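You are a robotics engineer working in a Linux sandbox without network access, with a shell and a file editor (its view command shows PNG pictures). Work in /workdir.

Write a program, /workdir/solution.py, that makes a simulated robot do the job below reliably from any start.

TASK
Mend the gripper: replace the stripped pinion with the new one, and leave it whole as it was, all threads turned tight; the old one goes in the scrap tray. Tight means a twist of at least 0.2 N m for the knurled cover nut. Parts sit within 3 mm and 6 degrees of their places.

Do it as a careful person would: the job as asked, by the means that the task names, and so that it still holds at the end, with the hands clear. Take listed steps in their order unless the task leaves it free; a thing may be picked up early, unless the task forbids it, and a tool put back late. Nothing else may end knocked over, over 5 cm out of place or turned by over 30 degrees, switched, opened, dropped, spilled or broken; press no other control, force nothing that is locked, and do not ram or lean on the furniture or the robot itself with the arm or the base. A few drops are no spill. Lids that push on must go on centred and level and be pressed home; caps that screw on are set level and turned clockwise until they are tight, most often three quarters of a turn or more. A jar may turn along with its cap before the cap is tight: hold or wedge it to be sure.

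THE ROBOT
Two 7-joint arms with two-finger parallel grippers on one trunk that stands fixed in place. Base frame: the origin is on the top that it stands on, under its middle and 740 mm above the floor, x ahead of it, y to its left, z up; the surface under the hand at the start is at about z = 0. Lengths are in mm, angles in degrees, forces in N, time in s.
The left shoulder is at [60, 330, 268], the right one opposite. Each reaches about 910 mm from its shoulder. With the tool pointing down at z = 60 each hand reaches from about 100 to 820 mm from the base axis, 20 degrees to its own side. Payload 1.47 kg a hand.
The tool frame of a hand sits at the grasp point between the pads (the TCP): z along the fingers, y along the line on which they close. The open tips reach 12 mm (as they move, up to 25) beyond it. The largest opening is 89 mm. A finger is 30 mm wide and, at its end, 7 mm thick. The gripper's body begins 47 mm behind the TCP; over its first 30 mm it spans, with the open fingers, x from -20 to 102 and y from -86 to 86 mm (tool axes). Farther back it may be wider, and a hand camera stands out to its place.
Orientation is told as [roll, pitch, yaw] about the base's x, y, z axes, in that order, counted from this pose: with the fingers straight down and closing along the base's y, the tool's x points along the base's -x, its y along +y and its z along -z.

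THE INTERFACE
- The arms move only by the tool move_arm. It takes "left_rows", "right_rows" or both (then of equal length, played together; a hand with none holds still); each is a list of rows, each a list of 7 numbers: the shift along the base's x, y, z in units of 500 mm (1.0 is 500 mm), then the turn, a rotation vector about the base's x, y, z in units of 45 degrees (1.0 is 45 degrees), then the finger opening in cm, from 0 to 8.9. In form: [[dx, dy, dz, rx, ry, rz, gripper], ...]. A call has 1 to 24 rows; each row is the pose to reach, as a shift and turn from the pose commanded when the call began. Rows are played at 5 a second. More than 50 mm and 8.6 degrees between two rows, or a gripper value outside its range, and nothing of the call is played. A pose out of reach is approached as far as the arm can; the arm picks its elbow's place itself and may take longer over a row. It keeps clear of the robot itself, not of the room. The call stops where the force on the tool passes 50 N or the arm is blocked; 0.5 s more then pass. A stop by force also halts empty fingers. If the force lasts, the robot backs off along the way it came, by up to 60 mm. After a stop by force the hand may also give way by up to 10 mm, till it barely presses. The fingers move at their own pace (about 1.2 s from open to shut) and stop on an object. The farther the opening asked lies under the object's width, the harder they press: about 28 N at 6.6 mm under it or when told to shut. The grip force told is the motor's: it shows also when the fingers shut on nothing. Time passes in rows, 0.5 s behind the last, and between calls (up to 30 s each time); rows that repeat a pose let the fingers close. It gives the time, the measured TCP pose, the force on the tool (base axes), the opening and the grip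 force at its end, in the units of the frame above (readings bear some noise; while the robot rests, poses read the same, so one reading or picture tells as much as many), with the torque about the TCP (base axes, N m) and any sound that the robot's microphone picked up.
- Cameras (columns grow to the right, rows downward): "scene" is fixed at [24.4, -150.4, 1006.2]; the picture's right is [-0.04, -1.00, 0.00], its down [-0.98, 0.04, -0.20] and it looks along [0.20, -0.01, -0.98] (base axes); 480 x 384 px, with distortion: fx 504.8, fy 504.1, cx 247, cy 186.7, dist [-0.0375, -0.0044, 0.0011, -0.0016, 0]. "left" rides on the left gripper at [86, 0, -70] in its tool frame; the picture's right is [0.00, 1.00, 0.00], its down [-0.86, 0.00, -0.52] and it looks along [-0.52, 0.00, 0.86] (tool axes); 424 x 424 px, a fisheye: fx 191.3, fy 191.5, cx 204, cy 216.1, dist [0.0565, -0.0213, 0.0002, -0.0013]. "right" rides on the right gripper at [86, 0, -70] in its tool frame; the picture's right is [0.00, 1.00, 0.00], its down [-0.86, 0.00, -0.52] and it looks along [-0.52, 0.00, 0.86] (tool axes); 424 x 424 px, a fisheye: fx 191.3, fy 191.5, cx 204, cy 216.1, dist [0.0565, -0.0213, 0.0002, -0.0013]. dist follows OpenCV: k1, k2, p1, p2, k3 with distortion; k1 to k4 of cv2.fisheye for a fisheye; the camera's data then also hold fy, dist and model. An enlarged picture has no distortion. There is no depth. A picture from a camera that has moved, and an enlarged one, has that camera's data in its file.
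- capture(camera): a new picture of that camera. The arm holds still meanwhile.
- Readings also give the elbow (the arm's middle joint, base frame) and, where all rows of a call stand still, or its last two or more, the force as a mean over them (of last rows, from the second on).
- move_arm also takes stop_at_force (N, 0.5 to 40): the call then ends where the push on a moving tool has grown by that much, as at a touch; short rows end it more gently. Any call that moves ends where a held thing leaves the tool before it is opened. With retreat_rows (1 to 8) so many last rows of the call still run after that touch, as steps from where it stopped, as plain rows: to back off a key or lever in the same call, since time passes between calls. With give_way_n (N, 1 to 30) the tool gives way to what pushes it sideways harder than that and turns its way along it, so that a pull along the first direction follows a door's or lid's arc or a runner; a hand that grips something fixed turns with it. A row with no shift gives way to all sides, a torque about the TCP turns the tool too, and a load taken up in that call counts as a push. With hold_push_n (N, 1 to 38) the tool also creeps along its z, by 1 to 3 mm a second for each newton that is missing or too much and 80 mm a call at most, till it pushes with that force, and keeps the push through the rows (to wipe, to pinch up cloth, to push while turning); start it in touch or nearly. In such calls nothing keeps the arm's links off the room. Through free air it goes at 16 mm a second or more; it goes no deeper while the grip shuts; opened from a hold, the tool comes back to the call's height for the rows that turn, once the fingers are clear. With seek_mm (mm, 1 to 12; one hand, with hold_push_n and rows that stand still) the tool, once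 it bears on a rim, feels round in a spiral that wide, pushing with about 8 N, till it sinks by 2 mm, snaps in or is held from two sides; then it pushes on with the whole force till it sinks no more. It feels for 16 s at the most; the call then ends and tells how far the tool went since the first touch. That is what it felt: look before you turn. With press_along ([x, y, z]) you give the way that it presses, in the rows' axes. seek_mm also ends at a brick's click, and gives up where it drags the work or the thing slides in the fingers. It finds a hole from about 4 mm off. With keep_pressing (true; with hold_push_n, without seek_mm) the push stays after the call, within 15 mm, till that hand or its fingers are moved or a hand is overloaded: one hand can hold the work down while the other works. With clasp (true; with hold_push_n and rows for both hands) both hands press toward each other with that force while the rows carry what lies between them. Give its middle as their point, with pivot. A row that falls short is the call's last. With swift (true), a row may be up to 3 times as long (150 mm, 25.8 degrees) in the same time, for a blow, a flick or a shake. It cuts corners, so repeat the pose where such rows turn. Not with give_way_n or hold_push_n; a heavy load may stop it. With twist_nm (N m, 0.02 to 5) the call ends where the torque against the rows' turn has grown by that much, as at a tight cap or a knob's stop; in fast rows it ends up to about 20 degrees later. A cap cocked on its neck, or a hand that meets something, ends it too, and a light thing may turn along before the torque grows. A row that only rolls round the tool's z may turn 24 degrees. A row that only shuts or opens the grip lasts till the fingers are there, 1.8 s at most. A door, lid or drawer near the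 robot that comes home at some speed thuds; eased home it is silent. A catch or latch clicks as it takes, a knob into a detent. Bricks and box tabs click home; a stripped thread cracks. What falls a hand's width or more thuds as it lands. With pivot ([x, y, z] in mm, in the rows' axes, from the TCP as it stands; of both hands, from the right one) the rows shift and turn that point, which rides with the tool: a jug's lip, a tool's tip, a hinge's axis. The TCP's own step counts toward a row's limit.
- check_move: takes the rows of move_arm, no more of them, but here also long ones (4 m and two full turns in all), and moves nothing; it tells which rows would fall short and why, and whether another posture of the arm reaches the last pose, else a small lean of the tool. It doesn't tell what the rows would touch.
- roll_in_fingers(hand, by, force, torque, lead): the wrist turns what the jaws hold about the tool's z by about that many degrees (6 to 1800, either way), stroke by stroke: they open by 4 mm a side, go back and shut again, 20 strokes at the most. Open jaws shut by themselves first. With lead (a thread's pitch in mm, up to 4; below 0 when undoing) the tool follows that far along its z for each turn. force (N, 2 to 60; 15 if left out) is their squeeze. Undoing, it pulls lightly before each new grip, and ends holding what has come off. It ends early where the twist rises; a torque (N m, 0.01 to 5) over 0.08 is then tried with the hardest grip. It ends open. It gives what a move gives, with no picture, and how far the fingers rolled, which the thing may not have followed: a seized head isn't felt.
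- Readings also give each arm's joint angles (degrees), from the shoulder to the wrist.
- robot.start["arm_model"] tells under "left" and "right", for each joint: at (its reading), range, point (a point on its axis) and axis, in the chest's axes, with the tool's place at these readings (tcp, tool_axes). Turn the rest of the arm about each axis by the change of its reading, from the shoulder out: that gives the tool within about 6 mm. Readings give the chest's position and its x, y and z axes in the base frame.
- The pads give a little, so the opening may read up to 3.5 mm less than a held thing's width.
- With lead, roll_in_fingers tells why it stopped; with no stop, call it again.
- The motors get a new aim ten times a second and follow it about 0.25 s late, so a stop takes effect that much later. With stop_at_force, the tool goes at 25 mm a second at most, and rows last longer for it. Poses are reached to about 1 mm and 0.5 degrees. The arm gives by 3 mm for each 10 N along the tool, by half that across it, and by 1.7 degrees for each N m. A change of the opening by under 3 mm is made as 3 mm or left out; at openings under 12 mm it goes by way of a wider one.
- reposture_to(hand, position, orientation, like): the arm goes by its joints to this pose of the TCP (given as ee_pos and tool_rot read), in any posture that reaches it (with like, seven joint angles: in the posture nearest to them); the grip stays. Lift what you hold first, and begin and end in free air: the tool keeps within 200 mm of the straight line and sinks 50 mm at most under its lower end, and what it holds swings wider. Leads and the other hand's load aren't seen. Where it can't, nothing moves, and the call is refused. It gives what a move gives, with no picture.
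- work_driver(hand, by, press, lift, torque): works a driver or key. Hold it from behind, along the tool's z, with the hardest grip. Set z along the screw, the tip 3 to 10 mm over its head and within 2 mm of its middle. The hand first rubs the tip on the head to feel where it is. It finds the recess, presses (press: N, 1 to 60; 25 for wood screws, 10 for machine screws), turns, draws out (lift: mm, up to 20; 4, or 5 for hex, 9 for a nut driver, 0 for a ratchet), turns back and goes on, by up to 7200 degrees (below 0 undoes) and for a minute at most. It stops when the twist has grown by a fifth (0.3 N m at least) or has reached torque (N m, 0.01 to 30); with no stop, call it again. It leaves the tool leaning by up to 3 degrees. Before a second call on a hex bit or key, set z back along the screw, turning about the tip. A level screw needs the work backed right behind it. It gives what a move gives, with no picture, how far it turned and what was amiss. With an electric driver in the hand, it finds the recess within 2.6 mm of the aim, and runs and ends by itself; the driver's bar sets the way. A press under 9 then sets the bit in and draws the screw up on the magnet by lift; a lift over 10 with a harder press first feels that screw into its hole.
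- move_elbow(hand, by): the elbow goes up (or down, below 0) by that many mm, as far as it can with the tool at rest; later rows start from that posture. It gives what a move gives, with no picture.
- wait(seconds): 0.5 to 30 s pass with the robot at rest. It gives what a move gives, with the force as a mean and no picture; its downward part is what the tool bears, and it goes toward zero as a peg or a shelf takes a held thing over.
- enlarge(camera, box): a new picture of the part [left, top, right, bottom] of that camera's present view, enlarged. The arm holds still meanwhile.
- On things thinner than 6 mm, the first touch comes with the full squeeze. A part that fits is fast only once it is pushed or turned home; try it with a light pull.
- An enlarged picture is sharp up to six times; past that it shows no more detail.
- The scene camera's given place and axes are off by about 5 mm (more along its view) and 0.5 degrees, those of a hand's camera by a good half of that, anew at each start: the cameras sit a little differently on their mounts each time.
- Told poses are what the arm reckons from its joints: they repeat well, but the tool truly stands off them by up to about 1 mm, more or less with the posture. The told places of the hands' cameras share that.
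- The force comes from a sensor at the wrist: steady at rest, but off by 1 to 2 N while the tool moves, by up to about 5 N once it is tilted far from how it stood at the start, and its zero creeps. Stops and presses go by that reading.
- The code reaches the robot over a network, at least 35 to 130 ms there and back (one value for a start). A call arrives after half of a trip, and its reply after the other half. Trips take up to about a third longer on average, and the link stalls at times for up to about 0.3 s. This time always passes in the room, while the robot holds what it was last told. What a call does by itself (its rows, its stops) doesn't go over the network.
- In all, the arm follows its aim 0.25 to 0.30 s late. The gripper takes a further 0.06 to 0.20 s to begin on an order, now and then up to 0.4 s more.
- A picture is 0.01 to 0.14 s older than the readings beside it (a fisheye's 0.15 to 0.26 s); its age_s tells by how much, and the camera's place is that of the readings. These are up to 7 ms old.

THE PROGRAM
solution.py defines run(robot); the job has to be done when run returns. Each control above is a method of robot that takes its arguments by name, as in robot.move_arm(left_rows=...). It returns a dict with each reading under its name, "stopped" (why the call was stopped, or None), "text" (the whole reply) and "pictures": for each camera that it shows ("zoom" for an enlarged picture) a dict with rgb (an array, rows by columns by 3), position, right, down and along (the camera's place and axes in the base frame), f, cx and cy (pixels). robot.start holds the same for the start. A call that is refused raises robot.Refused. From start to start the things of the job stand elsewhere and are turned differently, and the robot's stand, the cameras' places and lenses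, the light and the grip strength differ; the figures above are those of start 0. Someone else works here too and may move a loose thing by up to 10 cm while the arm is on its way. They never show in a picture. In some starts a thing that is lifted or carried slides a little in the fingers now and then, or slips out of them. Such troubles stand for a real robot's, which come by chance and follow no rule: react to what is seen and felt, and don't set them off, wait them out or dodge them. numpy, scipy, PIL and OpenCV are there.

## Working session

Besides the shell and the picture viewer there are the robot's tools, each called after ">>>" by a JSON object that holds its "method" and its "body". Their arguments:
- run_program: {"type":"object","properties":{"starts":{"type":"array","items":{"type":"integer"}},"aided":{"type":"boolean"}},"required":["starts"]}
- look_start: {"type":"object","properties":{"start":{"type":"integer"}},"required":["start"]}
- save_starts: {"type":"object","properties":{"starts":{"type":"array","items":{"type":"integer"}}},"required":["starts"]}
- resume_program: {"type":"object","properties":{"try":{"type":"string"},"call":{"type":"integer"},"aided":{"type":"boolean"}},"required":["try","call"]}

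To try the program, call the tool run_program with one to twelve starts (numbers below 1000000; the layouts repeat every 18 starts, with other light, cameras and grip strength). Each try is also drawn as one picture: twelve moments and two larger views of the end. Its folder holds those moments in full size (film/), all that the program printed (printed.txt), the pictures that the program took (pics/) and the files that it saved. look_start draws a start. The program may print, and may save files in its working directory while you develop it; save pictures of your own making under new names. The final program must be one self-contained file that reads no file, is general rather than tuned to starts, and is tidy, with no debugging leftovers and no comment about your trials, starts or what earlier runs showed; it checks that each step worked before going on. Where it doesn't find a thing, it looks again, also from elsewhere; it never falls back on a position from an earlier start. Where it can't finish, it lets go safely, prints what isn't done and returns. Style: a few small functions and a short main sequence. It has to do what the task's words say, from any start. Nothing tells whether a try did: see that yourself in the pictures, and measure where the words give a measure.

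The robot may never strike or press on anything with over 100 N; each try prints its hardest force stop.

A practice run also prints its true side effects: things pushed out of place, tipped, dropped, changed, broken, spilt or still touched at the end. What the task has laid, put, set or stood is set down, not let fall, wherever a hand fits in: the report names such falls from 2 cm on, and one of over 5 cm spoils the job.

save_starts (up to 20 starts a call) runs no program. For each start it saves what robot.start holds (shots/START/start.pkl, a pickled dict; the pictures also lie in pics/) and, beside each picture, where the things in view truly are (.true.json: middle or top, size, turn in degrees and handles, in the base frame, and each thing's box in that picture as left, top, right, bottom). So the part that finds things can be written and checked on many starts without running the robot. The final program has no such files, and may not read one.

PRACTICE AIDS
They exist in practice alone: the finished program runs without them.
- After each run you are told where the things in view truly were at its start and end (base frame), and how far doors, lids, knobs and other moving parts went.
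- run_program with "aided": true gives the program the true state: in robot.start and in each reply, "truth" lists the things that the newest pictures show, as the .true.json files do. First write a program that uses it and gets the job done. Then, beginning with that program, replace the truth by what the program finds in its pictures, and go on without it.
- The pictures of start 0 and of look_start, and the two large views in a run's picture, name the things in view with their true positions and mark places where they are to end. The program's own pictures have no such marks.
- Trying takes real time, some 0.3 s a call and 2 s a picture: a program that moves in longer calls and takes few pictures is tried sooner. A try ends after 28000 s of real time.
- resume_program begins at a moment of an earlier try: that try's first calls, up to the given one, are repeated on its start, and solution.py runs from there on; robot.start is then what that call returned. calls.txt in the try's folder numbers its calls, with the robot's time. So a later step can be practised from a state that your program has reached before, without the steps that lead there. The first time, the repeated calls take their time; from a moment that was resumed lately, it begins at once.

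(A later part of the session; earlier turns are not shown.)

```bash
cd /workdir/dev; cat src/d_job.py
```

```text
# ---------------------------------------------------------------- looking round

def overviews(bench, hand, centre):
    """Pictures from high up: from over the centre first, then from places round it."""
    for shift in ([0, 0, 0], [0, -170, 0], [0, 170, 0], [150, -170, 0], [150, 170, 0], [-100, 0, 0]):
        poses = [level(at_height(centre + shift, z), yaw) * level([ahead, 0, 0])
                 for yaw, ahead, z in product((0, 45, -45, 90, -90), (86, 0), (HIGH + 50, HIGH))]
        stops = [hand.stop_at(pose) for pose in poses if STRETCH - 30 < span(pose.place, hand.shoulder) < REACH[1]]
        try:
            travel(bench, hand, [stop for stop in stops if abs(hand.winding(stop)) < WRIST])
        except NoWay:
            continue
        yield hand.look()


def find_gearbox(bench):
    """Its rough pose: from the first pictures, or else from new ones."""
    ahead = np.array([300.0, 0, 0])
    first = bench.robot.start['pictures']
    for pic in chain((first[name] for name in ('left', 'right', 'scene')),
                     *(overviews(bench, hand, ahead + [0, 150 * hand.sign, 0]) for hand in bench.hands)):
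        pose = spot_gearbox(pic, ahead)
        if pose:
            return pose
    raise Trouble('the gripper to be mended is not to be seen')


def calibration_views(bench, hand):
    pics = []
    for winding, height in ((-110, 40), (-35, 0), (40, 30), (115, 0)):
        place = at_height(bench.gearbox.place, CRUISE + height)
        try:
            travel(bench, hand, [np.append(place, hand.easy_yaw(place) + winding + off) for off in (0, 20, -20, 40)])
        except NoWay:
            continue
        pics.append(hand.look(bench.gearbox.place, 75))
    return pics


def survey(bench):
    """Finds everything, chooses the arm that does the work and calibrates its camera."""
    for hand in bench.hands:
        hand.follow(with_height(hand.stop, HIGH + 70))
    bench.gearbox = find_gearbox(bench)
    if not bench.worker.reaches(bench.gearbox.place, STUD_OFFSET):
        bench.worker, bench.helper = bench.helper, bench.worker
    hand = bench.worker
    park(bench, bench.helper)
    for overview in overviews(bench, hand, bench.gearbox.place):
        bench.gearbox = spot_gearbox(overview, bench.gearbox.place) or bench.gearbox
        bench.leaflet = spot_leaflet(overview, bench.gearbox.place) or bench.leaflet
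        bench.notice(overview)
        if bench.tray and bench.leaflet:
            break
    if not bench.tray:
        raise Trouble('the scrap tray is not to be seen')
    hand.fingers(60)
    hand.mount, bench.gearbox = calibrate(calibration_views(bench, hand), bench.gearbox)
    hand.slack = 5
    dev_log('CAL', hand.mount, bench.gearbox.place, bench.gearbox.yaw, 'tray', bench.tray.pose.place, 'leaflet', bench.leaflet and bench.leaflet.pose.place)  #DEV
    bench.list_parts()
    bench.notice(remounted(overview, hand.mount))


def sees(hand, part, reach):
    """Looks closely at where the part should be; true, and its pose is taken, if it is there."""
    kind = part.kind
    pic = hand.look(part.pose.place - kind.height / 2 * UP, kind.half[1] + reach + 8)
    pose, score = measure(pic, kind, part.pose, reach, swing=min(kind.period / 2, 11.25))
    if score > GOOD_FIT:
        part.pose = pose
    return score > GOOD_FIT


def sits_at(hand, part, place):
    """Lets go of the part and looks closely at it; true if it sits at that place on the gearbox."""
    hand.open_for(part.kind)
    hand.rise(50)
    pic = hand.look(place, part.kind.half[1] + 16)
    pose, score = measure(pic, part.kind, level(place, part.pose.yaw), 4, depth=14, swing=min(part.kind.period / 2, 6))
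    if score > GOOD_FIT:
        part.pose = pose
    sight = (place - pic['position']) / np.linalg.norm(place - pic['position'])
    across, along = np.linalg.norm(np.cross(pose.place - place, sight)), (pose.place - place) @ sight
    dev_log('SITS', part.kind.name, 'across', across, 'along', along)  #DEV
    if score < GOOD_FIT or across > 2 or abs(along) > 5:
        return False
    part.pose = level(place, pose.yaw)
    return True


def guesses(bench, hand, part):
    """Where to look for a part: where it was, then wherever a wider view shows something like it."""
    centre = bench.gearbox.place
    if part.pose:
        centre = part.pose.place
        yield part.pose
    for pic in chain(overviews(bench, hand, centre), overviews(bench, hand, bench.gearbox.place)):
        bench.notice(pic)
        yield from bench.sightings(pic, part)[:2]


# ---------------------------------------------------------------- handling

FEELING = [(0, 0, 0), (0, 0, 3), (0.8, 0, -3), (-0.8, 0, 6), (0, 0.8, -6), (0, -0.8, 10)]    # x, y and yaw of each try


def grips(bench, hand, part):
    """The stops at which the hand can take the part, the best first: the cover lengthwise if there is room."""
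    def stops(step, backs):
        poses = any_yaw(part.pose.place + part.kind.grip * UP, step, part.pose.yaw)
        return ranked(bench, hand, [pose * level([back, 0, 0]) for back in backs for pose in poses], but=part)

    if part is bench.cover:
        yield from stops(180, [0])
    yield from stops(7.5, [0, -6] if part is bench.new else [0])


def reach_for(bench, hand, part):
    """Brings the open fingers round the part; false if it is not where it was thought to be."""
    hand.open_for(part.kind)
    travel(bench, hand, (with_height(stop, CRUISE) for stop in grips(bench, hand, part)))
    if not sees(hand, part, 16):
        return False
    seen = part.pose
    goal = travel(bench, hand, grips(bench, hand, part), hover=50, but=part)
    if not sees(hand, part, 5):
        return False
    goal = goal + [*(part.pose.place - seen.place), 0]
    hand.follow(raised(goal, 30))
    if hand.follow(goal, step=4, stop_at_force=6):
        hand.rise(40)
        return False
    return True


def lift(hand, part):
    """Draws the gripped part straight up; false if a light pull does not free it."""
    hold = hand.pose.inverse() * part.pose
    hand.load, hand.hold = part, level(hold.place * [1, 0, 1], wrap(hold.yaw, part.kind.period))
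    start = hand.stop
    if hand.rise(7, step=1.2, stop_at_force=8) or hand.rise(part.kind.entry + 8, step=4, stop_at_force=12):
        hand.follow(start, step=4, stop_at_force=12)
        hand.load = None
    return hand.load is part


def take(bench, hand, part):
    """Finds the part and picks it up. What lies out of the hand's reach, the other arm brings nearer."""
    for guess in guesses(bench, hand, part):
        part.pose = guess
        if hand is bench.worker and not hand.reaches(guess.place):
            with_helper(bench, part, set_between)
        for _ in range(2):
            if not reach_for(bench, hand, part):
                break
            if hand.shut_on(part.kind) and lift(hand, part):
                return
    raise Trouble(f'the {part.kind.name} could not be picked up')


def carry(bench, hand, part, deliver):
    """Takes the part and delivers it, taking it up again as often as it gets lost on the way."""
    for _ in range(TRIES):
        try:
            if hand.load is not part:
                take(bench, hand, part)
            if deliver(bench, hand):
                return
        except Slipped as slip:
            print(slip)
    raise Trouble(f'the {part.kind.name} could not be brought to its place')


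def with_helper(bench, part, deliver):
    withdraw(bench, bench.worker)
    carry(bench, bench.helper, part, deliver)
    withdraw(bench, bench.helper)
    park(bench, bench.helper)


def placings(bench, hand, poses, but=None):
    """The stops that bring the held part into one of the poses, the best first."""
    return ranked(bench, hand, [pose * hand.hold.inverse() for pose in poses], but)


def hover_over(bench, hand, spots, but=None):
    """Brings the held part over the first of the spots on which it can be stood, and returns the stop for that."""
    kind = hand.load.kind
    stops = (placings(bench, hand, any_yaw(spot + kind.height * UP), but)[:6] for spot in spots)
    return travel(bench, hand, chain.from_iterable(stops), CRUISE - kind.height - kind.grip, but)


def set_down(hand, goal):
    """Lowers the held part until it touches and lets go; true if it is then seen standing there."""
    top = goal[2] + hand.hold.place[2]
    hand.follow(raised(goal, 16))
    if not hand.follow(raised(goal, -8), step=1.5, stop_at_force=3):
        raise Trouble(f'the {hand.load.kind.name} does not come to stand')
    part = hand.release()
    part.pose = level(at_height(part.pose.place, top), part.pose.yaw)
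    hand.rise(50)
    return sees(hand, part, 10)


def free_spots(bench, hands):
    """Places on the table that these hands reach with ease, with much room and near the gearbox, the best first."""
    spots = grid(at_height(bench.gearbox.place, 0), 400, 20).reshape(-1, 3)
    spots = spots[(spots[:, 0] > 90) & np.all([hand.reaches(spots, 35) for hand in hands], axis=0)]
    cramped = sum(np.maximum(STRETCH - span(spots, hand.shoulder), 0) for hand in hands)
    merit = np.minimum(bench.room(spots), 110) - 0.1 * span(spots, bench.gearbox.place) - 0.2 * cramped
    return spots[np.argsort(-merit)[:80:8]]


def set_aside(bench, hand, hands=None):
    for _ in range(TRIES):
        goal = hover_over(bench, hand, free_spots(bench, hands or [hand]))
        bench.notice(hand.look())
        if bench.gaps(hand, [goal]).min() > 0:
            return set_down(hand, goal)
    raise Trouble(f'there is no room for the {hand.load.kind.name}')


def set_between(bench, hand):
    return set_aside(bench, hand, bench.hands)


def to_tray(bench, hand):
    for _ in range(TRIES):
        spots = [at_height(bench.tray.pose([x, y, 0]), TRAY_FLOOR) for x, y in product((0, 15, -15), (0, 30, -30))]
        goal = hover_over(bench, hand, [spot for spot in spots if hand.reaches(spot)], but=bench.tray)
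        bench.tray = spot_tray(hand.look(), goal[:3]) or bench.tray
        if bench.in_tray(goal[:3], 26):
            return set_down(hand, goal)
    raise Trouble('the scrap tray is not to be found')


def see_hold(hand):
    """Measures how the part lies in the fingers; false if it does not show upright."""
    kind, guess = hand.load.kind, hand.pose * hand.hold
    pic = hand.look(guess.place - kind.height / 2 * UP, kind.half[1] + 14)
    pose, score = measure(pic, replace(kind, outline=kind.shaded), guess, 4, depth=8, swing=4 * (kind is COVER),
                          hiders=boxes_at(hand.pose, hand.solids()[:2]))
    dev_log('HOLD', hand.hold.place, hand.hold.yaw, '->', (hand.pose.inverse() * pose).place, (hand.pose.inverse() * pose).yaw)  #DEV
    if score > GOOD_FIT:
        hold = hand.pose.inverse() * pose
        hand.hold = level(hold.place, hold.yaw)
    return score > GOOD_FIT


def feel_home(hand, seat):
    """Lowers the held part until it touches; true if it is then down on the seat."""
    entry = hand.load.kind.entry
    goal = hand.stop_at(seat * hand.hold.inverse(), hand.winding(hand.stop))
    hand.follow(raised(goal, entry + 8))
    hand.follow(raised(goal, entry + 3))
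    touched = hand.follow(raised(goal, -5), step=1.2, stop_at_force=5)
    dev_log('SEAT', hand.load.kind.name, 'touched', touched, 'off', hand.stop - goal)  #DEV
    return touched and hand.stop[2] - goal[2] < max(2.2, entry / 5)


def to_seat(bench, hand):
    """Puts the held part onto its shaft or studs, feeling round if it does not go down; true if it sits there."""
    part, kind = hand.load, hand.load.kind
    stops = placings(bench, hand, any_yaw(part.seat.place, max(kind.period, 15), part.seat.yaw))
    hovers = [raised(stop, kind.entry + 16) for stop in stops if bench.gaps(hand, [stop], with_load=False).min() > 0]
    if hovers:
        hover = travel(bench, hand, hovers)
        seat = level(part.seat.place, (level(hover[:3], hover[3]) * hand.hold).yaw)
        for x, y, yaw in FEELING:
            if not see_hold(hand):
                break
            if feel_home(hand, seat * level([x, y, 0], yaw * (kind is NEW_PINION))):
                return sits_at(hand, hand.release(), seat.place)
            hand.follow(with_height(hand.stop, hover[2]), step=8)
    set_aside(bench, hand)
    return False


# ---------------------------------------------------------------- the nuts

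def new_grip(hand, nut, turns, direction):
    """Grips the nut, so many turns up its thread, wound back for a stroke in that direction; returns its length."""
    top = at_height(nut.seat.place, COVER_TOP + THREAD_PITCH * np.clip(turns, 0, THREAD_TURNS))
    nut.pose = level(top)
    hand.open_for(NUT)
    hand.roll(-direction * hand.roll_room(-direction))
    hand.follow(np.append(top + NUT.grip * UP, hand.stop[3]))
    stroke = hand.roll_room(direction)
    if not hand.shut_on(NUT) or stroke < 150:
        raise Trouble('the nut cannot be turned')
    return stroke


def unscrew(bench, nut):
    """Turns the nut until a light pull lifts it, and keeps it in the fingers."""
    hand, turns = bench.worker, 0.0
    if not any(reach_for(bench, hand, nut) for _ in range(TRIES)):
        raise Trouble('the nut cannot be gripped')
    for _ in range(STROKES):
        stroke = new_grip(hand, nut, turns, 1)
        hand.roll(stroke)
        turns += stroke / 360
        nut.pose = level(hand.pose.place - NUT.grip * UP)
        if turns > THREAD_TURNS - 0.1 and lift(hand, nut):
            return
    raise Trouble('the nut does not come off')


def run_down(hand, nut):
    """Turns the nut, which rests on its stud, until it bears on the cover; false if it does not take the thread."""
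    turns = THREAD_TURNS
    for _ in range(STROKES):
        stroke = new_grip(hand, nut, turns, -1)
        hand.rise(-THREAD_PITCH)
        if hand.roll(-stroke, twist_nm=0.13):
            dev_log('BEARS in the stroke from', turns)  #DEV
            return True
        turns -= stroke / 360
        if turns < -2:
            break
    return False


def tighten(hand, nut):
    """Turns the nut until the pads slip, then grips it anew; true if it withstands a tight twist."""
    new_grip(hand, nut, 0, -1)
    hand.roll(-90, pace=12, twist_nm=TOO_TIGHT)
    hand.open_for(NUT)
    hand.rest()
    idle = hand.twist
    hand.shut_on(NUT)
    hand.rest()
    dev_log('TWIST idle', idle, 'gripped', hand.twist)  #DEV
    return hand.roll(-48, pace=4, twist_nm=max(TIGHT + idle - hand.twist, 0.1))


def fit_nut(bench, nut):
    """Puts the nut on and screws it down; true if it ends on the cover and tight."""
    hand = bench.worker
    for _ in range(TRIES):
        carry(bench, hand, nut, to_seat)
        if reach_for(bench, hand, nut) and run_down(hand, nut):
            tight = any(tighten(hand, nut) for _ in range(TRIES))
            if sits_at(hand, nut, at_height(nut.seat.place, COVER_TOP)):
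                return tight
            unscrew(bench, nut)
    return False


# ---------------------------------------------------------------- the job

def take_off_nuts(bench):
    for nut in bench.nuts:
        try:
            unscrew(bench, nut)
        except Slipped as slip:
            print(slip)
        carry(bench, bench.worker, nut, set_aside)


def take_off_cover(bench):
    carry(bench, bench.worker, bench.cover, set_aside)


def scrap_old_pinion(bench):
    try:
        carry(bench, bench.worker, bench.old, to_tray)
    except NoWay:
        carry(bench, bench.worker, bench.old, set_between)
        with_helper(bench, bench.old, to_tray)


def fit_new_pinion(bench):
    carry(bench, bench.worker, bench.new, to_seat)


def fit_cover(bench):
    carry(bench, bench.worker, bench.cover, to_seat)


def fit_nuts(bench):
    if not all([fit_nut(bench, nut) for nut in bench.nuts]):
        raise Trouble('a nut does not get tight')


def check_tray(bench):
    withdraw(bench, bench.worker)
    bench.notice(bench.worker.look())
    if not bench.in_tray(bench.old.pose.place):
        scrap_old_pinion(bench)


def let_go(bench):
    """Sets down whatever is still held and takes the hands away."""
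    for hand in bench.hands:
        try:
            if hand.load:
                set_aside(bench, hand)
            if hand is bench.worker and bench.gearbox:
                hand.fingers(max(hand.opening, NUT.width + 10))
                withdraw(bench, hand)
        except (Trouble, bench.robot.Refused) as trouble:
            print(f'The {hand.side} hand could not be taken away: {trouble}')


def run(robot):
    robot = DevRobot(robot)  #DEV
    bench = Bench(robot)
    steps = [survey, take_off_nuts, take_off_cover, scrap_old_pinion, fit_new_pinion, fit_cover, fit_nuts, check_tray]
    try:
        while steps:
            dev_log('==== STEP', steps[0].__name__)  #DEV
            steps[0](bench)
            steps.pop(0)
    except (Trouble, robot.Refused) as trouble:
        dev_trace()  #DEV
        print(f'Stopped: {trouble}. Not done:', ', '.join(step.__name__.replace('_', ' ') for step in steps))
    let_go(bench)
```

```bash
cd /workdir/dev; cat src/z_dev.py; cat build.py
```

```text
import pickle, traceback, time
np.set_printoptions(precision=2, suppress=True, linewidth=200)
_LOG = open('log.txt', 'w'); _N = [0]; _TRUTH = [None]
DEV_LIMIT = 1400
class Watchdog(BaseException):
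    pass
def dev_log(*a):
    print(*[round(float(x), 2) if isinstance(x, (float, np.floating)) else x for x in a], file=_LOG, flush=True)
def dev_trace():
    dev_log(traceback.format_exc())
class DevRobot:
    def __init__(self, robot):
        self._r, self.start, self.Refused, self._n, self._t0 = robot, robot.start, robot.Refused, 0, robot.start['t']
    def __getattr__(self, name):
        def call(**kw):
            self._n += 1
            d = getattr(self._r, name)(**kw)
            if 'truth' in d and name in ('capture', 'enlarge'): _TRUTH[0] = d['truth']
            if name == 'capture':
                pickle.dump(d['pictures'], open(f'wide{self._n:04d}.pkl', 'wb'))
            if name == 'check_move':
                if 'every row is in reach' not in d['text']: dev_log(f'  [{self._n} check]', d['text'][:200].replace('\n', ' '))
            elif name in ('move_arm', 'reposture_to'):
                s = kw.get('hand') or ('left' if 'left_rows' in kw else 'right')
                extra = [l[:150] for l in d['text'].split('\n') if l and not l.startswith(('t:', 'left_', 'right_', 'chest', 'hardest press', 'stops so far')) and 'allow a turn' not in l]
                rows = kw.get(s + '_rows', [[0] * 7]); g = {k: round(v, 2) for k, v in kw.items() if k in ('twist_nm', 'stop_at_force')}
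                dev_log(f"  [{self._n} {s[0]} n{len(rows)} o{rows[-1][6] * 10:.0f} {g or ''}] t={d['t']} {d[s+'_ee_pos']} r={d[s+'_tool_rot']} w={d[s+'_width']} g={d[s+'_grasp_force']} F={d[s+'_contact_force']} Tz={d[s+'_wrist_torque'][2]} J={[round(v) for v in d[s+'_joint angles']]} j7={d[s+'_joint angles'][6]} E={[round(v) for v in d[s+'_elbow']]}", *extra)
            if d.get('t', 0) - self._t0 > DEV_LIMIT or self._n > 1.3 * DEV_LIMIT:
                dev_trace(); raise Watchdog()
            return d
        return call
def dev_truth(kind, pose):
    tr = _TRUTH[0]
    if not tr: return ''
    things = tr if isinstance(tr, list) else [t for v in tr.values() for t in (v['things'] if isinstance(v, dict) else v)]
    word = {'nut': 'cover nut', 'cover': 'gear cover', 'closed gearbox': 'gear cover'}.get(kind.name, kind.name)
    like = [t for t in things if word in t['name'] and 'centre' in t]
    if not like: return 'TRUE -'
    t = min(like, key=lambda t: span(t['centre'], pose.place))
    return f"TRUE {t['centre'][:2]} top {t['foot_top_z'][1]} yaw {t['yaw']} tilt {t['tilt']}"
def dev_fit(pic, kind, guess, pose, score, outline, options):
    _N[0] += 1; name = f"fit{_N[0]:03d}"
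    dev_log('FIT', name, kind.name, 'guess', guess.place, guess.yaw, '->', pose.place, pose.yaw, 'score', score, dev_truth(kind, pose))
    flat = lambda p: (p.place, p.turn.as_quat())
    options = dict(options, hiders=[(flat(b.pose), b.half) for b in options.get('hiders', ())])
    pickle.dump(dict(pic=pic, kind=kind.name, guess=flat(guess), pose=flat(pose), options=options), open(name + '.pkl', 'wb'))
    im = pic['rgb'][:, :, ::-1].copy()
    for p in project(pic, pose(outline[:, 0])):
        if np.isfinite(p).all() and abs(p).max() < 2000: cv2.circle(im, tuple(int(v) for v in p * 16), 12, (0, 0, 255), -1, cv2.LINE_AA, 4)
    cv2.putText(im, f'{kind.name} {score:.2f}', (3, 30), 0, 0.5, (0, 255, 255), 1)
    cv2.imwrite(name + '.jpg', im)
import sys, glob
final = 'final' in sys.argv
text = ''.join(open(f).read() for f in sorted(glob.glob('/workdir/dev/src/[a-y]_*.py')))
if final:
    text = ''.join(l for l in text.splitlines(True) if not l.rstrip().endswith('#DEV'))
else:
    text += open('/workdir/dev/src/z_dev.py').read()
compile(text, 'solution.py', 'exec')
open('/workdir/solution.py', 'w').write(text); print(len(text.splitlines()), 'lines')
```

```bash
cd /workdir; ls; ls runs | tail -30; cat dev/exp/lib.py; ls dev/exp; cat solution.py | tail -60
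```

```text
dev
pics
runs
shots
solution.py
start0
011_start11
011_start13
011_start4
011_start9
012_start9
013_start9
014_start9
015_start0
015_start1
015_start10
015_start11
015_start2
015_start3
015_start4
015_start5
015_start6
015_start7
015_start8
015_start9
016_start0
016_start10
016_start2
016_start4
017_start2
018_start2
019_start2
020_start2
021_start2
022_start2
023_start0
import numpy as np
class R:
    def __init__(s, robot, o=0.0):
        s.r, s.d, s.o = robot, robot.start, o
    def show(s, tag):
        d = s.d
        extra = [l[:300] for l in d['text'].split('\n') if l and not l.startswith(('t:', 'left_', 'right_', 'chest', 'hardest', 'stops so')) and 'allow a turn' not in l]
        print(tag, 't', d['t'], d['left_ee_pos'], 'rot', d['left_tool_rot'], 'w', d['left_width'], 'g', d['left_grasp_force'], 'F', d['left_contact_force'], 'T', d['left_wrist_torque'], *extra)
    def truth(s, word='new pinion', near=None):
        d = s.r.enlarge(camera='left', box=[150, 150, 260, 260])
        tr = d['truth']
        things = tr if isinstance(tr, list) else [t for v in tr.values() for t in (v['things'] if isinstance(v, dict) else v)]
        things = [t for t in things if word in t['name']]
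        if near is not None: things.sort(key=lambda t: np.hypot(*(np.array(t['centre'][:2]) - near[:2])))
        print('      TRUTH', [{k: v for k, v in t.items() if k not in ('box', 'size', 'name')} for t in things][:1 if near is not None else 2])
        return things[0] if things else None
    @property
    def p(s): return np.array(s.d['left_ee_pos'])
    @property
    def yaw(s): return s.d['left_tool_rot'][2]
    def move(s, rows, **kw):
        s.d = s.r.move_arm(left_rows=[[*map(float, r), s.o / 10] for r in rows], **kw); return s.d
    def wait(s, t=0.5): s.d = s.r.wait(seconds=t)
    def goto(s, p, yaw=None, step=20, turn=7, **kw):
        dp = np.array(p, float) - s.p; dy = 0 if yaw is None else (yaw - s.yaw + 180) % 360 - 180
        n = min(24, int(max(np.linalg.norm(dp) / step, abs(dy) / turn)) + 1)
        s.move([[*(dp * k / n / 500), 0, 0, dy * k / n / 45] for k in range(1, n + 1)], **kw)
        if s.d['stopped']: s.wait()
    def roll(s, a, pace, **kw):
        n = int(np.ceil(abs(a) / pace)); s.move([[0, 0, 0, 0, 0, a * k / n / 45] for k in range(1, n + 1)], **kw)
    def grip(s, o): s.o = o; s.move([[0] * 6])
gripforce.py
lib.py
seek1.py
seek2.py
seek3.py
twist.py
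twist2.py
twist3.py
weak1.py
weak2.py
    dev_log(traceback.format_exc())
class DevRobot:
    def __init__(self, robot):
        self._r, self.start, self.Refused, self._n, self._t0 = robot, robot.start, robot.Refused, 0, robot.start['t']
    def __getattr__(self, name):
        def call(**kw):
            self._n += 1
            d = getattr(self._r, name)(**kw)
            if 'truth' in d and name in ('capture', 'enlarge'): _TRUTH[0] = d['truth']
            if name == 'capture':
                pickle.dump(d['pictures'], open(f'wide{self._n:04d}.pkl', 'wb'))
            if name == 'check_move':
                if 'every row is in reach' not in d['text']: dev_log(f'  [{self._n} check]', d['text'][:200].replace('\n', ' '))
            elif name in ('move_arm', 'reposture_to'):
                s = kw.get('hand') or ('left' if 'left_rows' in kw else 'right')
                extra = [l[:150] for l in d['text'].split('\n') if l and not l.startswith(('t:', 'left_', 'right_', 'chest', 'hardest press', 'stops so far')) and 'allow a turn' not in l]
                rows = kw.get(s + '_rows', [[0] * 7]); g = {k: round(v, 2) for k, v in kw.items() if k in ('twist_nm', 'stop_at_force')}
                dev_log(f"  [{self._n} {s[0]} n{len(rows)} o{rows[-1][6] * 10:.0f} {g or ''}] t={d['t']} {d[s+'_ee_pos']} r={d[s+'_tool_rot']} w={d[s+'_width']} g={d[s+'_grasp_force']} F={d[s+'_contact_force']} Tz={d[s+'_wrist_torque'][2]} J={[round(v) for v in d[s+'_joint angles']]} j7={d[s+'_joint angles'][6]} E={[round(v) for v in d[s+'_elbow']]}", *extra)
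            if d.get('t', 0) - self._t0 > DEV_LIMIT or self._n > 1.3 * DEV_LIMIT:
                dev_trace(); raise Watchdog()
            return d
        return call
def dev_truth(kind, pose):
    tr = _TRUTH[0]
    if not tr: return ''
    things = tr if isinstance(tr, list) else [t for v in tr.values() for t in (v['things'] if isinstance(v, dict) else v)]
    word = {'nut': 'cover nut', 'cover': 'gear cover', 'closed gearbox': 'gear cover'}.get(kind.name, kind.name)
    like = [t for t in things if word in t['name'] and 'centre' in t]
    if not like: return 'TRUE -'
    t = min(like, key=lambda t: span(t['centre'], pose.place))
    return f"TRUE {t['centre'][:2]} top {t['foot_top_z'][1]} yaw {t['yaw']} tilt {t['tilt']}"
def dev_fit(pic, kind, guess, pose, score, outline, options):
    _N[0] += 1; name = f"fit{_N[0]:03d}"
    dev_log('FIT', name, kind.name, 'guess', guess.place, guess.yaw, '->', pose.place, pose.yaw, 'score', score, dev_truth(kind, pose))
    flat = lambda p: (p.place, p.turn.as_quat())
    options = dict(options, hiders=[(flat(b.pose), b.half) for b in options.get('hiders', ())])
    pickle.dump(dict(pic=pic, kind=kind.name, guess=flat(guess), pose=flat(pose), options=options), open(name + '.pkl', 'wb'))
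    im = pic['rgb'][:, :, ::-1].copy()
    for p in project(pic, pose(outline[:, 0])):
        if np.isfinite(p).all() and abs(p).max() < 2000: cv2.circle(im, tuple(int(v) for v in p * 16), 12, (0, 0, 255), -1, cv2.LINE_AA, 4)
    cv2.putText(im, f'{kind.name} {score:.2f}', (3, 30), 0, 0.5, (0, 255, 255), 1)
    cv2.imwrite(name + '.jpg', im)
def run(robot):
    robot = DevRobot(robot); bench = Bench(robot); hand = bench.worker
    for h in bench.hands: h.follow(with_height(h.stop, 400))
    bench.gearbox = level([305, -180, 101], 90); park(bench, bench.helper)
    def go(rad, bearing, z, wind):
        goal = np.append(hand.shoulder + turned(bearing).apply([rad, 0, z]), bearing + 180 + wind)
        route = next(routes(hand, goal, z))
        try: hand.follow(*route)
        except Trouble as e: dev_log(e)
    def fix():
        try: hand.straighten()
        except robot.Refused as e: dev_log('REFUSED', e)
    for legs in ([(546, -69, 300, 50), (546, -69, 200, 50), (386, -19, 200, 5)], [(450, -19, 200, 5), (450, -80, 200, 100)], [(450, -20, 200, -100), (600, -20, 200, -100)],
                 [(450, -20, 200, 0), (450, -80, 200, 0), (620, -80, 200, 120)], [(230, -30, 200, 0)], [(450, -30, 200, 0), (450, -85, 200, 0), (230, -30, 200, 0)],
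                 [(450, -10, 200, 0), (450, -85, 200, -140), (400, -85, 200, -140), (560, -30, 200, 140)]):
        dev_log('--', legs)
        for leg in legs: go(*leg)
        fix()
```

```bash
cd /workdir; for d in runs/018* runs/019* runs/020*; do echo == $d; cut -c1-420 $d/printed.txt | head -30; done
```

```text
== runs/018_start2
goto [0, 0, 0] 0 push 8 t 325.7 [305.2, -80.6, 129.0] rot [0.3, -0.2, 104.5] w 15.9 g 21.1 F [-0.2, 0.1, 0.3] T [-0.01, -0.04, 0.01]
      TRUTH [{'centre': [306.0, -81.0, 105.0], 'yaw': 67.0, 'tilt': 0, 'foot_top_z': [92.0, 118.0]}]
   seek t 329.4 [305.2, -80.3, 113.1] rot [0.2, 0.0, 104.5] w 15.7 g 20.8 F [-0.1, -0.2, 0.8] T [-0.06, 0.0, 0.0] the left tool went since the first touch: [-0.7, 1.2, -10.5] stopped in row 2 (left hand): it sank and bears again, or is held from two sides; the commanded pose is now the measured one
      TRUTH [{'centre': [305.0, -80.0, 89.0], 'yaw': 69.0, 'tilt': 5, 'foot_top_z': [74.0, 104.0]}]
      TRUTH [{'centre': [305.0, -80.0, 89.0], 'yaw': 69.0, 'tilt': 4, 'foot_top_z': [74.0, 104.0]}]
   regrip t 333.9 [304.4, -79.3, 107.2] rot [0.2, 0.0, 104.5] w 15.7 g 20.9 F [1.2, 0.7, 0.2] T [0.01, -0.07, 0.01]
goto [1, -1, 0] 0 push 8 t 336.9 [306.0, -82.6, 130.0] rot [0.2, 0.0, 104.5] w 15.7 g 20.9 F [-0.3, 0.2, 0.2] T [-0.02, -0.04, 0.0]
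      TRUTH [{'centre': [306.0, -83.0, 105.0], 'yaw': 69.0, 'tilt': 0, 'foot_top_z': [92.0, 118.0]}]
   seek t 342.7 [304.3, -79.2, 107.0] rot [-0.4, 0.5, 104.4] w 15.7 g 21.3 F [-0.2, 0.6, 1.2] T [-0.05, -0.02, -0.01] the left tool went since the first touch: [-2.9, 3.8, -18.1] stopped in row 2 (left hand): it sank and bears again, or is held from two sides; the commanded pose is now the measured one
      TRUTH [{'centre': [305.0, -80.0, 83.0], 'yaw': 70.0, 'tilt': 0, 'foot_top_z': [70.0, 96.0]}]
      TRUTH [{'centre': [305.0, -80.0, 83.0], 'yaw': 70.0, 'tilt': 0, 'foot_top_z': [70.0, 96.0]}]
   regrip t 346.8 [304.5, -80.4, 106.7] rot [-0.4, 0.5, 104.4] w 15.7 g 20.9 F [-0.1, 0.5, 0.2] T [-0.07, -0.06, 0.0]
goto [-2, 2, 0] 0 push 8 t 349.8 [303.4, -78.5, 129.2] rot [-0.4, 0.6, 104.4] w 15.7 g 20.8 F [0.1, 0.0, 0.0] T [-0.01, 0.0, 0.0]
      TRUTH [{'centre': [303.0, -78.0, 105.0], 'yaw': 70.0, 'tilt': 0, 'foot_top_z': [92.0, 118.0]}]
   seek t 369.1 [305.1, -80.1, 105.8] rot [-0.4, 0.8, 104.0] w 15.7 g 21.2 F [-0.1, -2.0, 5.5] T [-0.04, 0.04, 0.02] the left tool went since the first touch: [0.4, -0.3, -1.0]
      TRUTH [{'centre': [305.0, -80.0, 83.0], 'yaw': 72.0, 'tilt': 0, 'foot_top_z': [70.0, 96.0]}]
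      TRUTH [{'centre': [305.0, -80.0, 83.0], 'yaw': 72.0, 'tilt': 0, 'foot_top_z': [70.0, 96.0]}]
   regrip t 373.9 [304.3, -77.5, 105.4] rot [-0.4, 0.5, 104.1] w 15.9 g 20.4 F [-0.2, 0.8, 3.3] T [-0.01, -0.05, -0.01]
goto [-1, 2.5, 0] 0 push 4 t 376.9 [303.9, -78.7, 128.1] rot [-0.3, 0.5, 104.5] w 15.9 g 20.7 F [-0.5, 0.2, 0.1] T [-0.02, -0.07, 0.01]
      TRUTH [{'centre': [305.0, -81.0, 106.0], 'yaw': 74.0, 'tilt': 0, 'foot_top_z': [93.0, 119.0]}]
   seek t 382.3 [304.2, -77.5, 105.5] rot [-0.3, 0.5, 104.5] w 15.9 g 21.2 F [-0.4, 0.5, 0.7] T [-0.03, -0.05, 0.01] the left tool went since the first touch: [-0.3, 0.4, -16.0] stopped in row 2 (left hand): it sank and bears again, or is held from two sides; the commanded pose is now the measured one
      TRUTH [{'centre': [305.0, -80.0, 83.0], 'yaw': 74.0, 'tilt': 0, 'foot_top_z': [70.0, 96.0]}]
      TRUTH [{'centre': [305.0, -80.0, 83.0], 'yaw': 74.0, 'tilt': 0, 'foot_top_z': [70.0, 96.0]}]
   regrip t 386.6 [304.7, -79.6, 107.4] rot [-0.3, 0.5, 104.5] w 15.7 g 21.0 F [-0.5, 0.3, 0.1] T [-0.05, -0.07, -0.01]
goto [-3, 0, 0] 0 push 4 t 389.6 [302.3, -80.7, 128.1] rot [-0.3, 0.5, 104.5] w 15.7 g 20.7 F [-0.3, 0.2, 0.3] T [-0.01, -0.04, 0.0]
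      TRUTH [{'centre': [303.0, -81.0, 104.0], 'yaw': 74.0, 'tilt': 0, 'foot_top_z': [91.0, 117.0]}]
   seek t 397.2 [304.0, -79.6, 107.9] rot [-0.8, 0.9, 104.6] w 15.7 g 20.6 F [-0.1, 0.6, 1.1] T [-0.1, -0.01, 0.0] the left tool went since the first touch: [0.8, 0.9, -16.4] stopped in row 2 (left hand): it sank and bears again, or is held from two sides; the commanded pose is now the measured one
      TRUTH [{'centre': [305.0, -80.0, 84.0], 'yaw': 74.0, 'tilt': 2, 'foot_top_z': [70.0, 97.0]}]
      TRUTH [{'centre': [305.0, -80.0, 83.0], 'yaw': 73.0, 'tilt': 0, 'foot_top_z': [70.0, 96.0]}]
   regrip t 401.5 [304.1, -79.5, 106.7] rot [-0.8, 0.9, 104.6] w 15.7 g 20.8 F [-0.3, 0.2, 0.7] T [-0.02, -0.06, 0.0]
== runs/019_start2
      TRUTH [{'centre': [258.0, -80.0, 93.0], 'yaw': -90.0, 'tilt': 0, 'foot_top_z': [86.0, 101.0]}]
   shut t 52.3 [256.9, -80.3, 116.0] rot [-0.2, 0.4, 177.8] w 26.1 g 20.8 F [0.1, 1.3, 0.5] T [0.07, 0.03, 0.01]
pace 12 t 55.3 [257.7, -80.5, 116.0] rot [-0.3, 0.3, 87.8] w 25.5 g 21.3 F [2.7, 1.1, 0.1] T [-0.04, -0.07, 0.1]
      TRUTH [{'centre': [258.0, -80.0, 93.0], 'yaw': -108.0, 'tilt': 0, 'foot_top_z': [86.0, 101.0]}]
   shut t 61.2 [256.3, -80.4, 115.5] rot [-0.4, 0.2, 177.7] w 25.5 g 21.2 F [0.3, 0.4, 0.2] T [0.03, 0.0, 0.03]
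pace 12 again t 63.4 [257.8, -80.8, 115.4] rot [-0.1, 0.0, 87.9] w 25.5 g 21.0 F [2.4, 0.0, 0.3] T [0.06, -0.14, 0.12]
      TRUTH [{'centre': [258.0, -80.0, 93.0], 'yaw': -109.0, 'tilt': 0, 'foot_top_z': [86.0, 101.0]}]
   shut t 69.1 [257.1, -79.9, 116.3] rot [-0.2, -0.1, 177.8] w 25.5 g 20.8 F [-0.1, 1.5, 0.4] T [0.02, -0.03, 0.06]
pace 23 t 71.3 [256.2, -80.0, 116.3] rot [-0.1, 0.0, -2.2] w 26.1 g 20.7 F [0.5, 0.3, 0.3] T [0.03, 0.02, 0.11]
      TRUTH [{'centre': [258.0, -80.0, 93.0], 'yaw': -113.0, 'tilt': 0, 'foot_top_z': [86.0, 101.0]}]
   shut t 77.6 [257.4, -80.3, 115.3] rot [0.0, 0.1, 177.8] w 26.1 g 21.0 F [0.2, 0.0, 0.4] T [0.0, 0.04, -0.02]
pace 4 t 83.0 [257.7, -80.7, 115.7] rot [-0.4, 0.0, 82.1] w 25.5 g 21.0 F [3.4, 1.7, 0.3] T [-0.02, -0.08, 0.08]
      TRUTH [{'centre': [258.0, -80.0, 93.0], 'yaw': -114.0, 'tilt': 0, 'foot_top_z': [86.0, 101.0]}]
   shut t 88.7 [256.7, -80.3, 115.7] rot [-0.1, 0.1, 177.9] w 26.1 g 20.5 F [0.0, -0.1, 0.2] T [0.09, -0.03, 0.01]
pace 2 t 94.0 [257.2, -79.6, 115.5] rot [-0.3, -0.1, 130.1] w 26.1 g 21.1 F [0.1, 3.8, 1.7] T [-0.02, 0.02, 0.1]
      TRUTH [{'centre': [258.0, -80.0, 93.0], 'yaw': -114.0, 'tilt': 0, 'foot_top_z': [86.0, 101.0]}]
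   shut t 99.5 [256.9, -80.3, 112.8] rot [-0.2, 0.3, 177.6] w 26.1 g 21.1 F [-0.3, 0.9, 1.0] T [-0.03, 0.0, 0.04]
deep t 101.7 [257.8, -80.1, 112.2] rot [-0.1, 0.3, 87.8] w 26.1 g 20.7 F [2.4, 1.5, 0.4] T [-0.02, -0.1, 0.15]
      TRUTH [{'centre': [258.0, -80.0, 93.0], 'yaw': -114.0, 'tilt': 0, 'foot_top_z': [86.0, 101.0]}]
   shut t 107.8 [256.6, -80.4, 120.1] rot [-0.3, 0.2, 177.7] w 26.1 g 21.2 F [-0.4, 2.8, 1.1] T [0.06, -0.05, 0.01]
shallow t 110.0 [257.7, -80.8, 119.9] rot [-0.3, 0.3, 87.5] w 26.1 g 21.0 F [2.4, 1.2, 0.5] T [-0.01, -0.07, 0.14]
      TRUTH [{'centre': [258.0, -80.0, 93.0], 'yaw': -115.0, 'tilt': 0, 'foot_top_z': [86.0, 101.0]}]
   shut t 115.4 [256.7, -80.3, 116.2] rot [-0.3, 0.3, 178.0] w 26.1 g 20.8 F [-0.1, -0.2, 0.4] T [-0.01, 0.01, 0.01]
rif t 124.0 [257.8, -79.5, 116.1] rot [-0.3, -0.1, 88.0] w 38.9 g 0.0 F [-0.1, -0.1, 0.5] T [0.02, -0.01, -0.01] fingers rolled: 90.0 strokes: 2
      TRUTH [{'centre': [258.0, -80.0, 93.0], 'yaw': -115.0, 'tilt': 0, 'foot_top_z': [86.0, 101.0]}]
   shut t 129.5 [260.0, -80.4, 116.0] rot [-0.3, -0.1, 177.5] w 26.1 g 20.7 F [-0.4, 0.1, 1.2] T [0.04, -0.1, -0.03]
shift 3 t 133.1 [259.9, -80.3, 115.5] rot [0.0, 0.0, -2.1] w 26.1 g 21.1 F [-0.4, 2.3, 0.7] T [0.05, -0.05, 0.12]
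      TRUTH [{'centre': [258.0, -80.0, 93.0], 'yaw': -116.0, 'tilt': 0, 'foot_top_z': [86.0, 101.0]}]
   shut t 139.9 [263.5, -80.4, 115.8] rot [-0.2, -0.1, 177.7] w 26.1 g 20.8 F [0.7, 0.7, 0.2] T [0.09, 0.05, 0.01]
shift 6 t 144.3 [263.0, -80.3, 115.4] rot [0.0, 0.2, -2.1] w 26.1 g 21.1 F [-0.4, 2.3, 0.4] T [-0.01, -0.03, -0.01]
== runs/020_start2
idle 0.0
idle 0.0
idle 0.0
t: 50.8
left_ee_pos: [256.9, -80.6, 116.0]
left_tool_rot: [-0.1, 0.4, 177.8]
left_contact_force: [0.1, 0.0, 0.1]
left_mean force: [0.07, 0.01, 0.08]
left_wrist_torque: [0.02, 0.02, 0.0]
left_width: 36.0
left_grasp_force: 0.0
left_joint angles: [57.0, 6.3, 7.6, 129.4, -1.7, 44.2, 63.6]
left_elbow: [100.0, 255.9, 554.1]
right_ee_pos: [340.1, -430.1, 499.6]
right_tool_rot: [-0.2, 0.0, 89.9]
right_contact_force: [0.0, 0.2, 0.2]
right_mean force: [-0.12, 0.18, 0.12]
right_wrist_torque: [-0.03, 0.0, 0.0]
right_width: 88.7
right_grasp_force: 0.0
right_joint angles: [52.5, -38.5, -35.6, 92.8, -24.3, 117.6, 101.5]
right_elbow: [-5.9, -467.1, 524.0]
chest position: [-0.0, 0.1, 268.1]
chest axes: [[1.0, 0.0, 0.0], [0.0, 1.0, 0.0], [0.0, 0.0, 1.0]]
shut 0.0
shut 0.0
shut 0.0
-2.0 Tz 0.07 0.03 w 26.1 nut 
-4.0 Tz 0.08 0.03 w 26.1 nut -94.0
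-6.1 Tz 0.09 0.04 w 26.1 nut 
```

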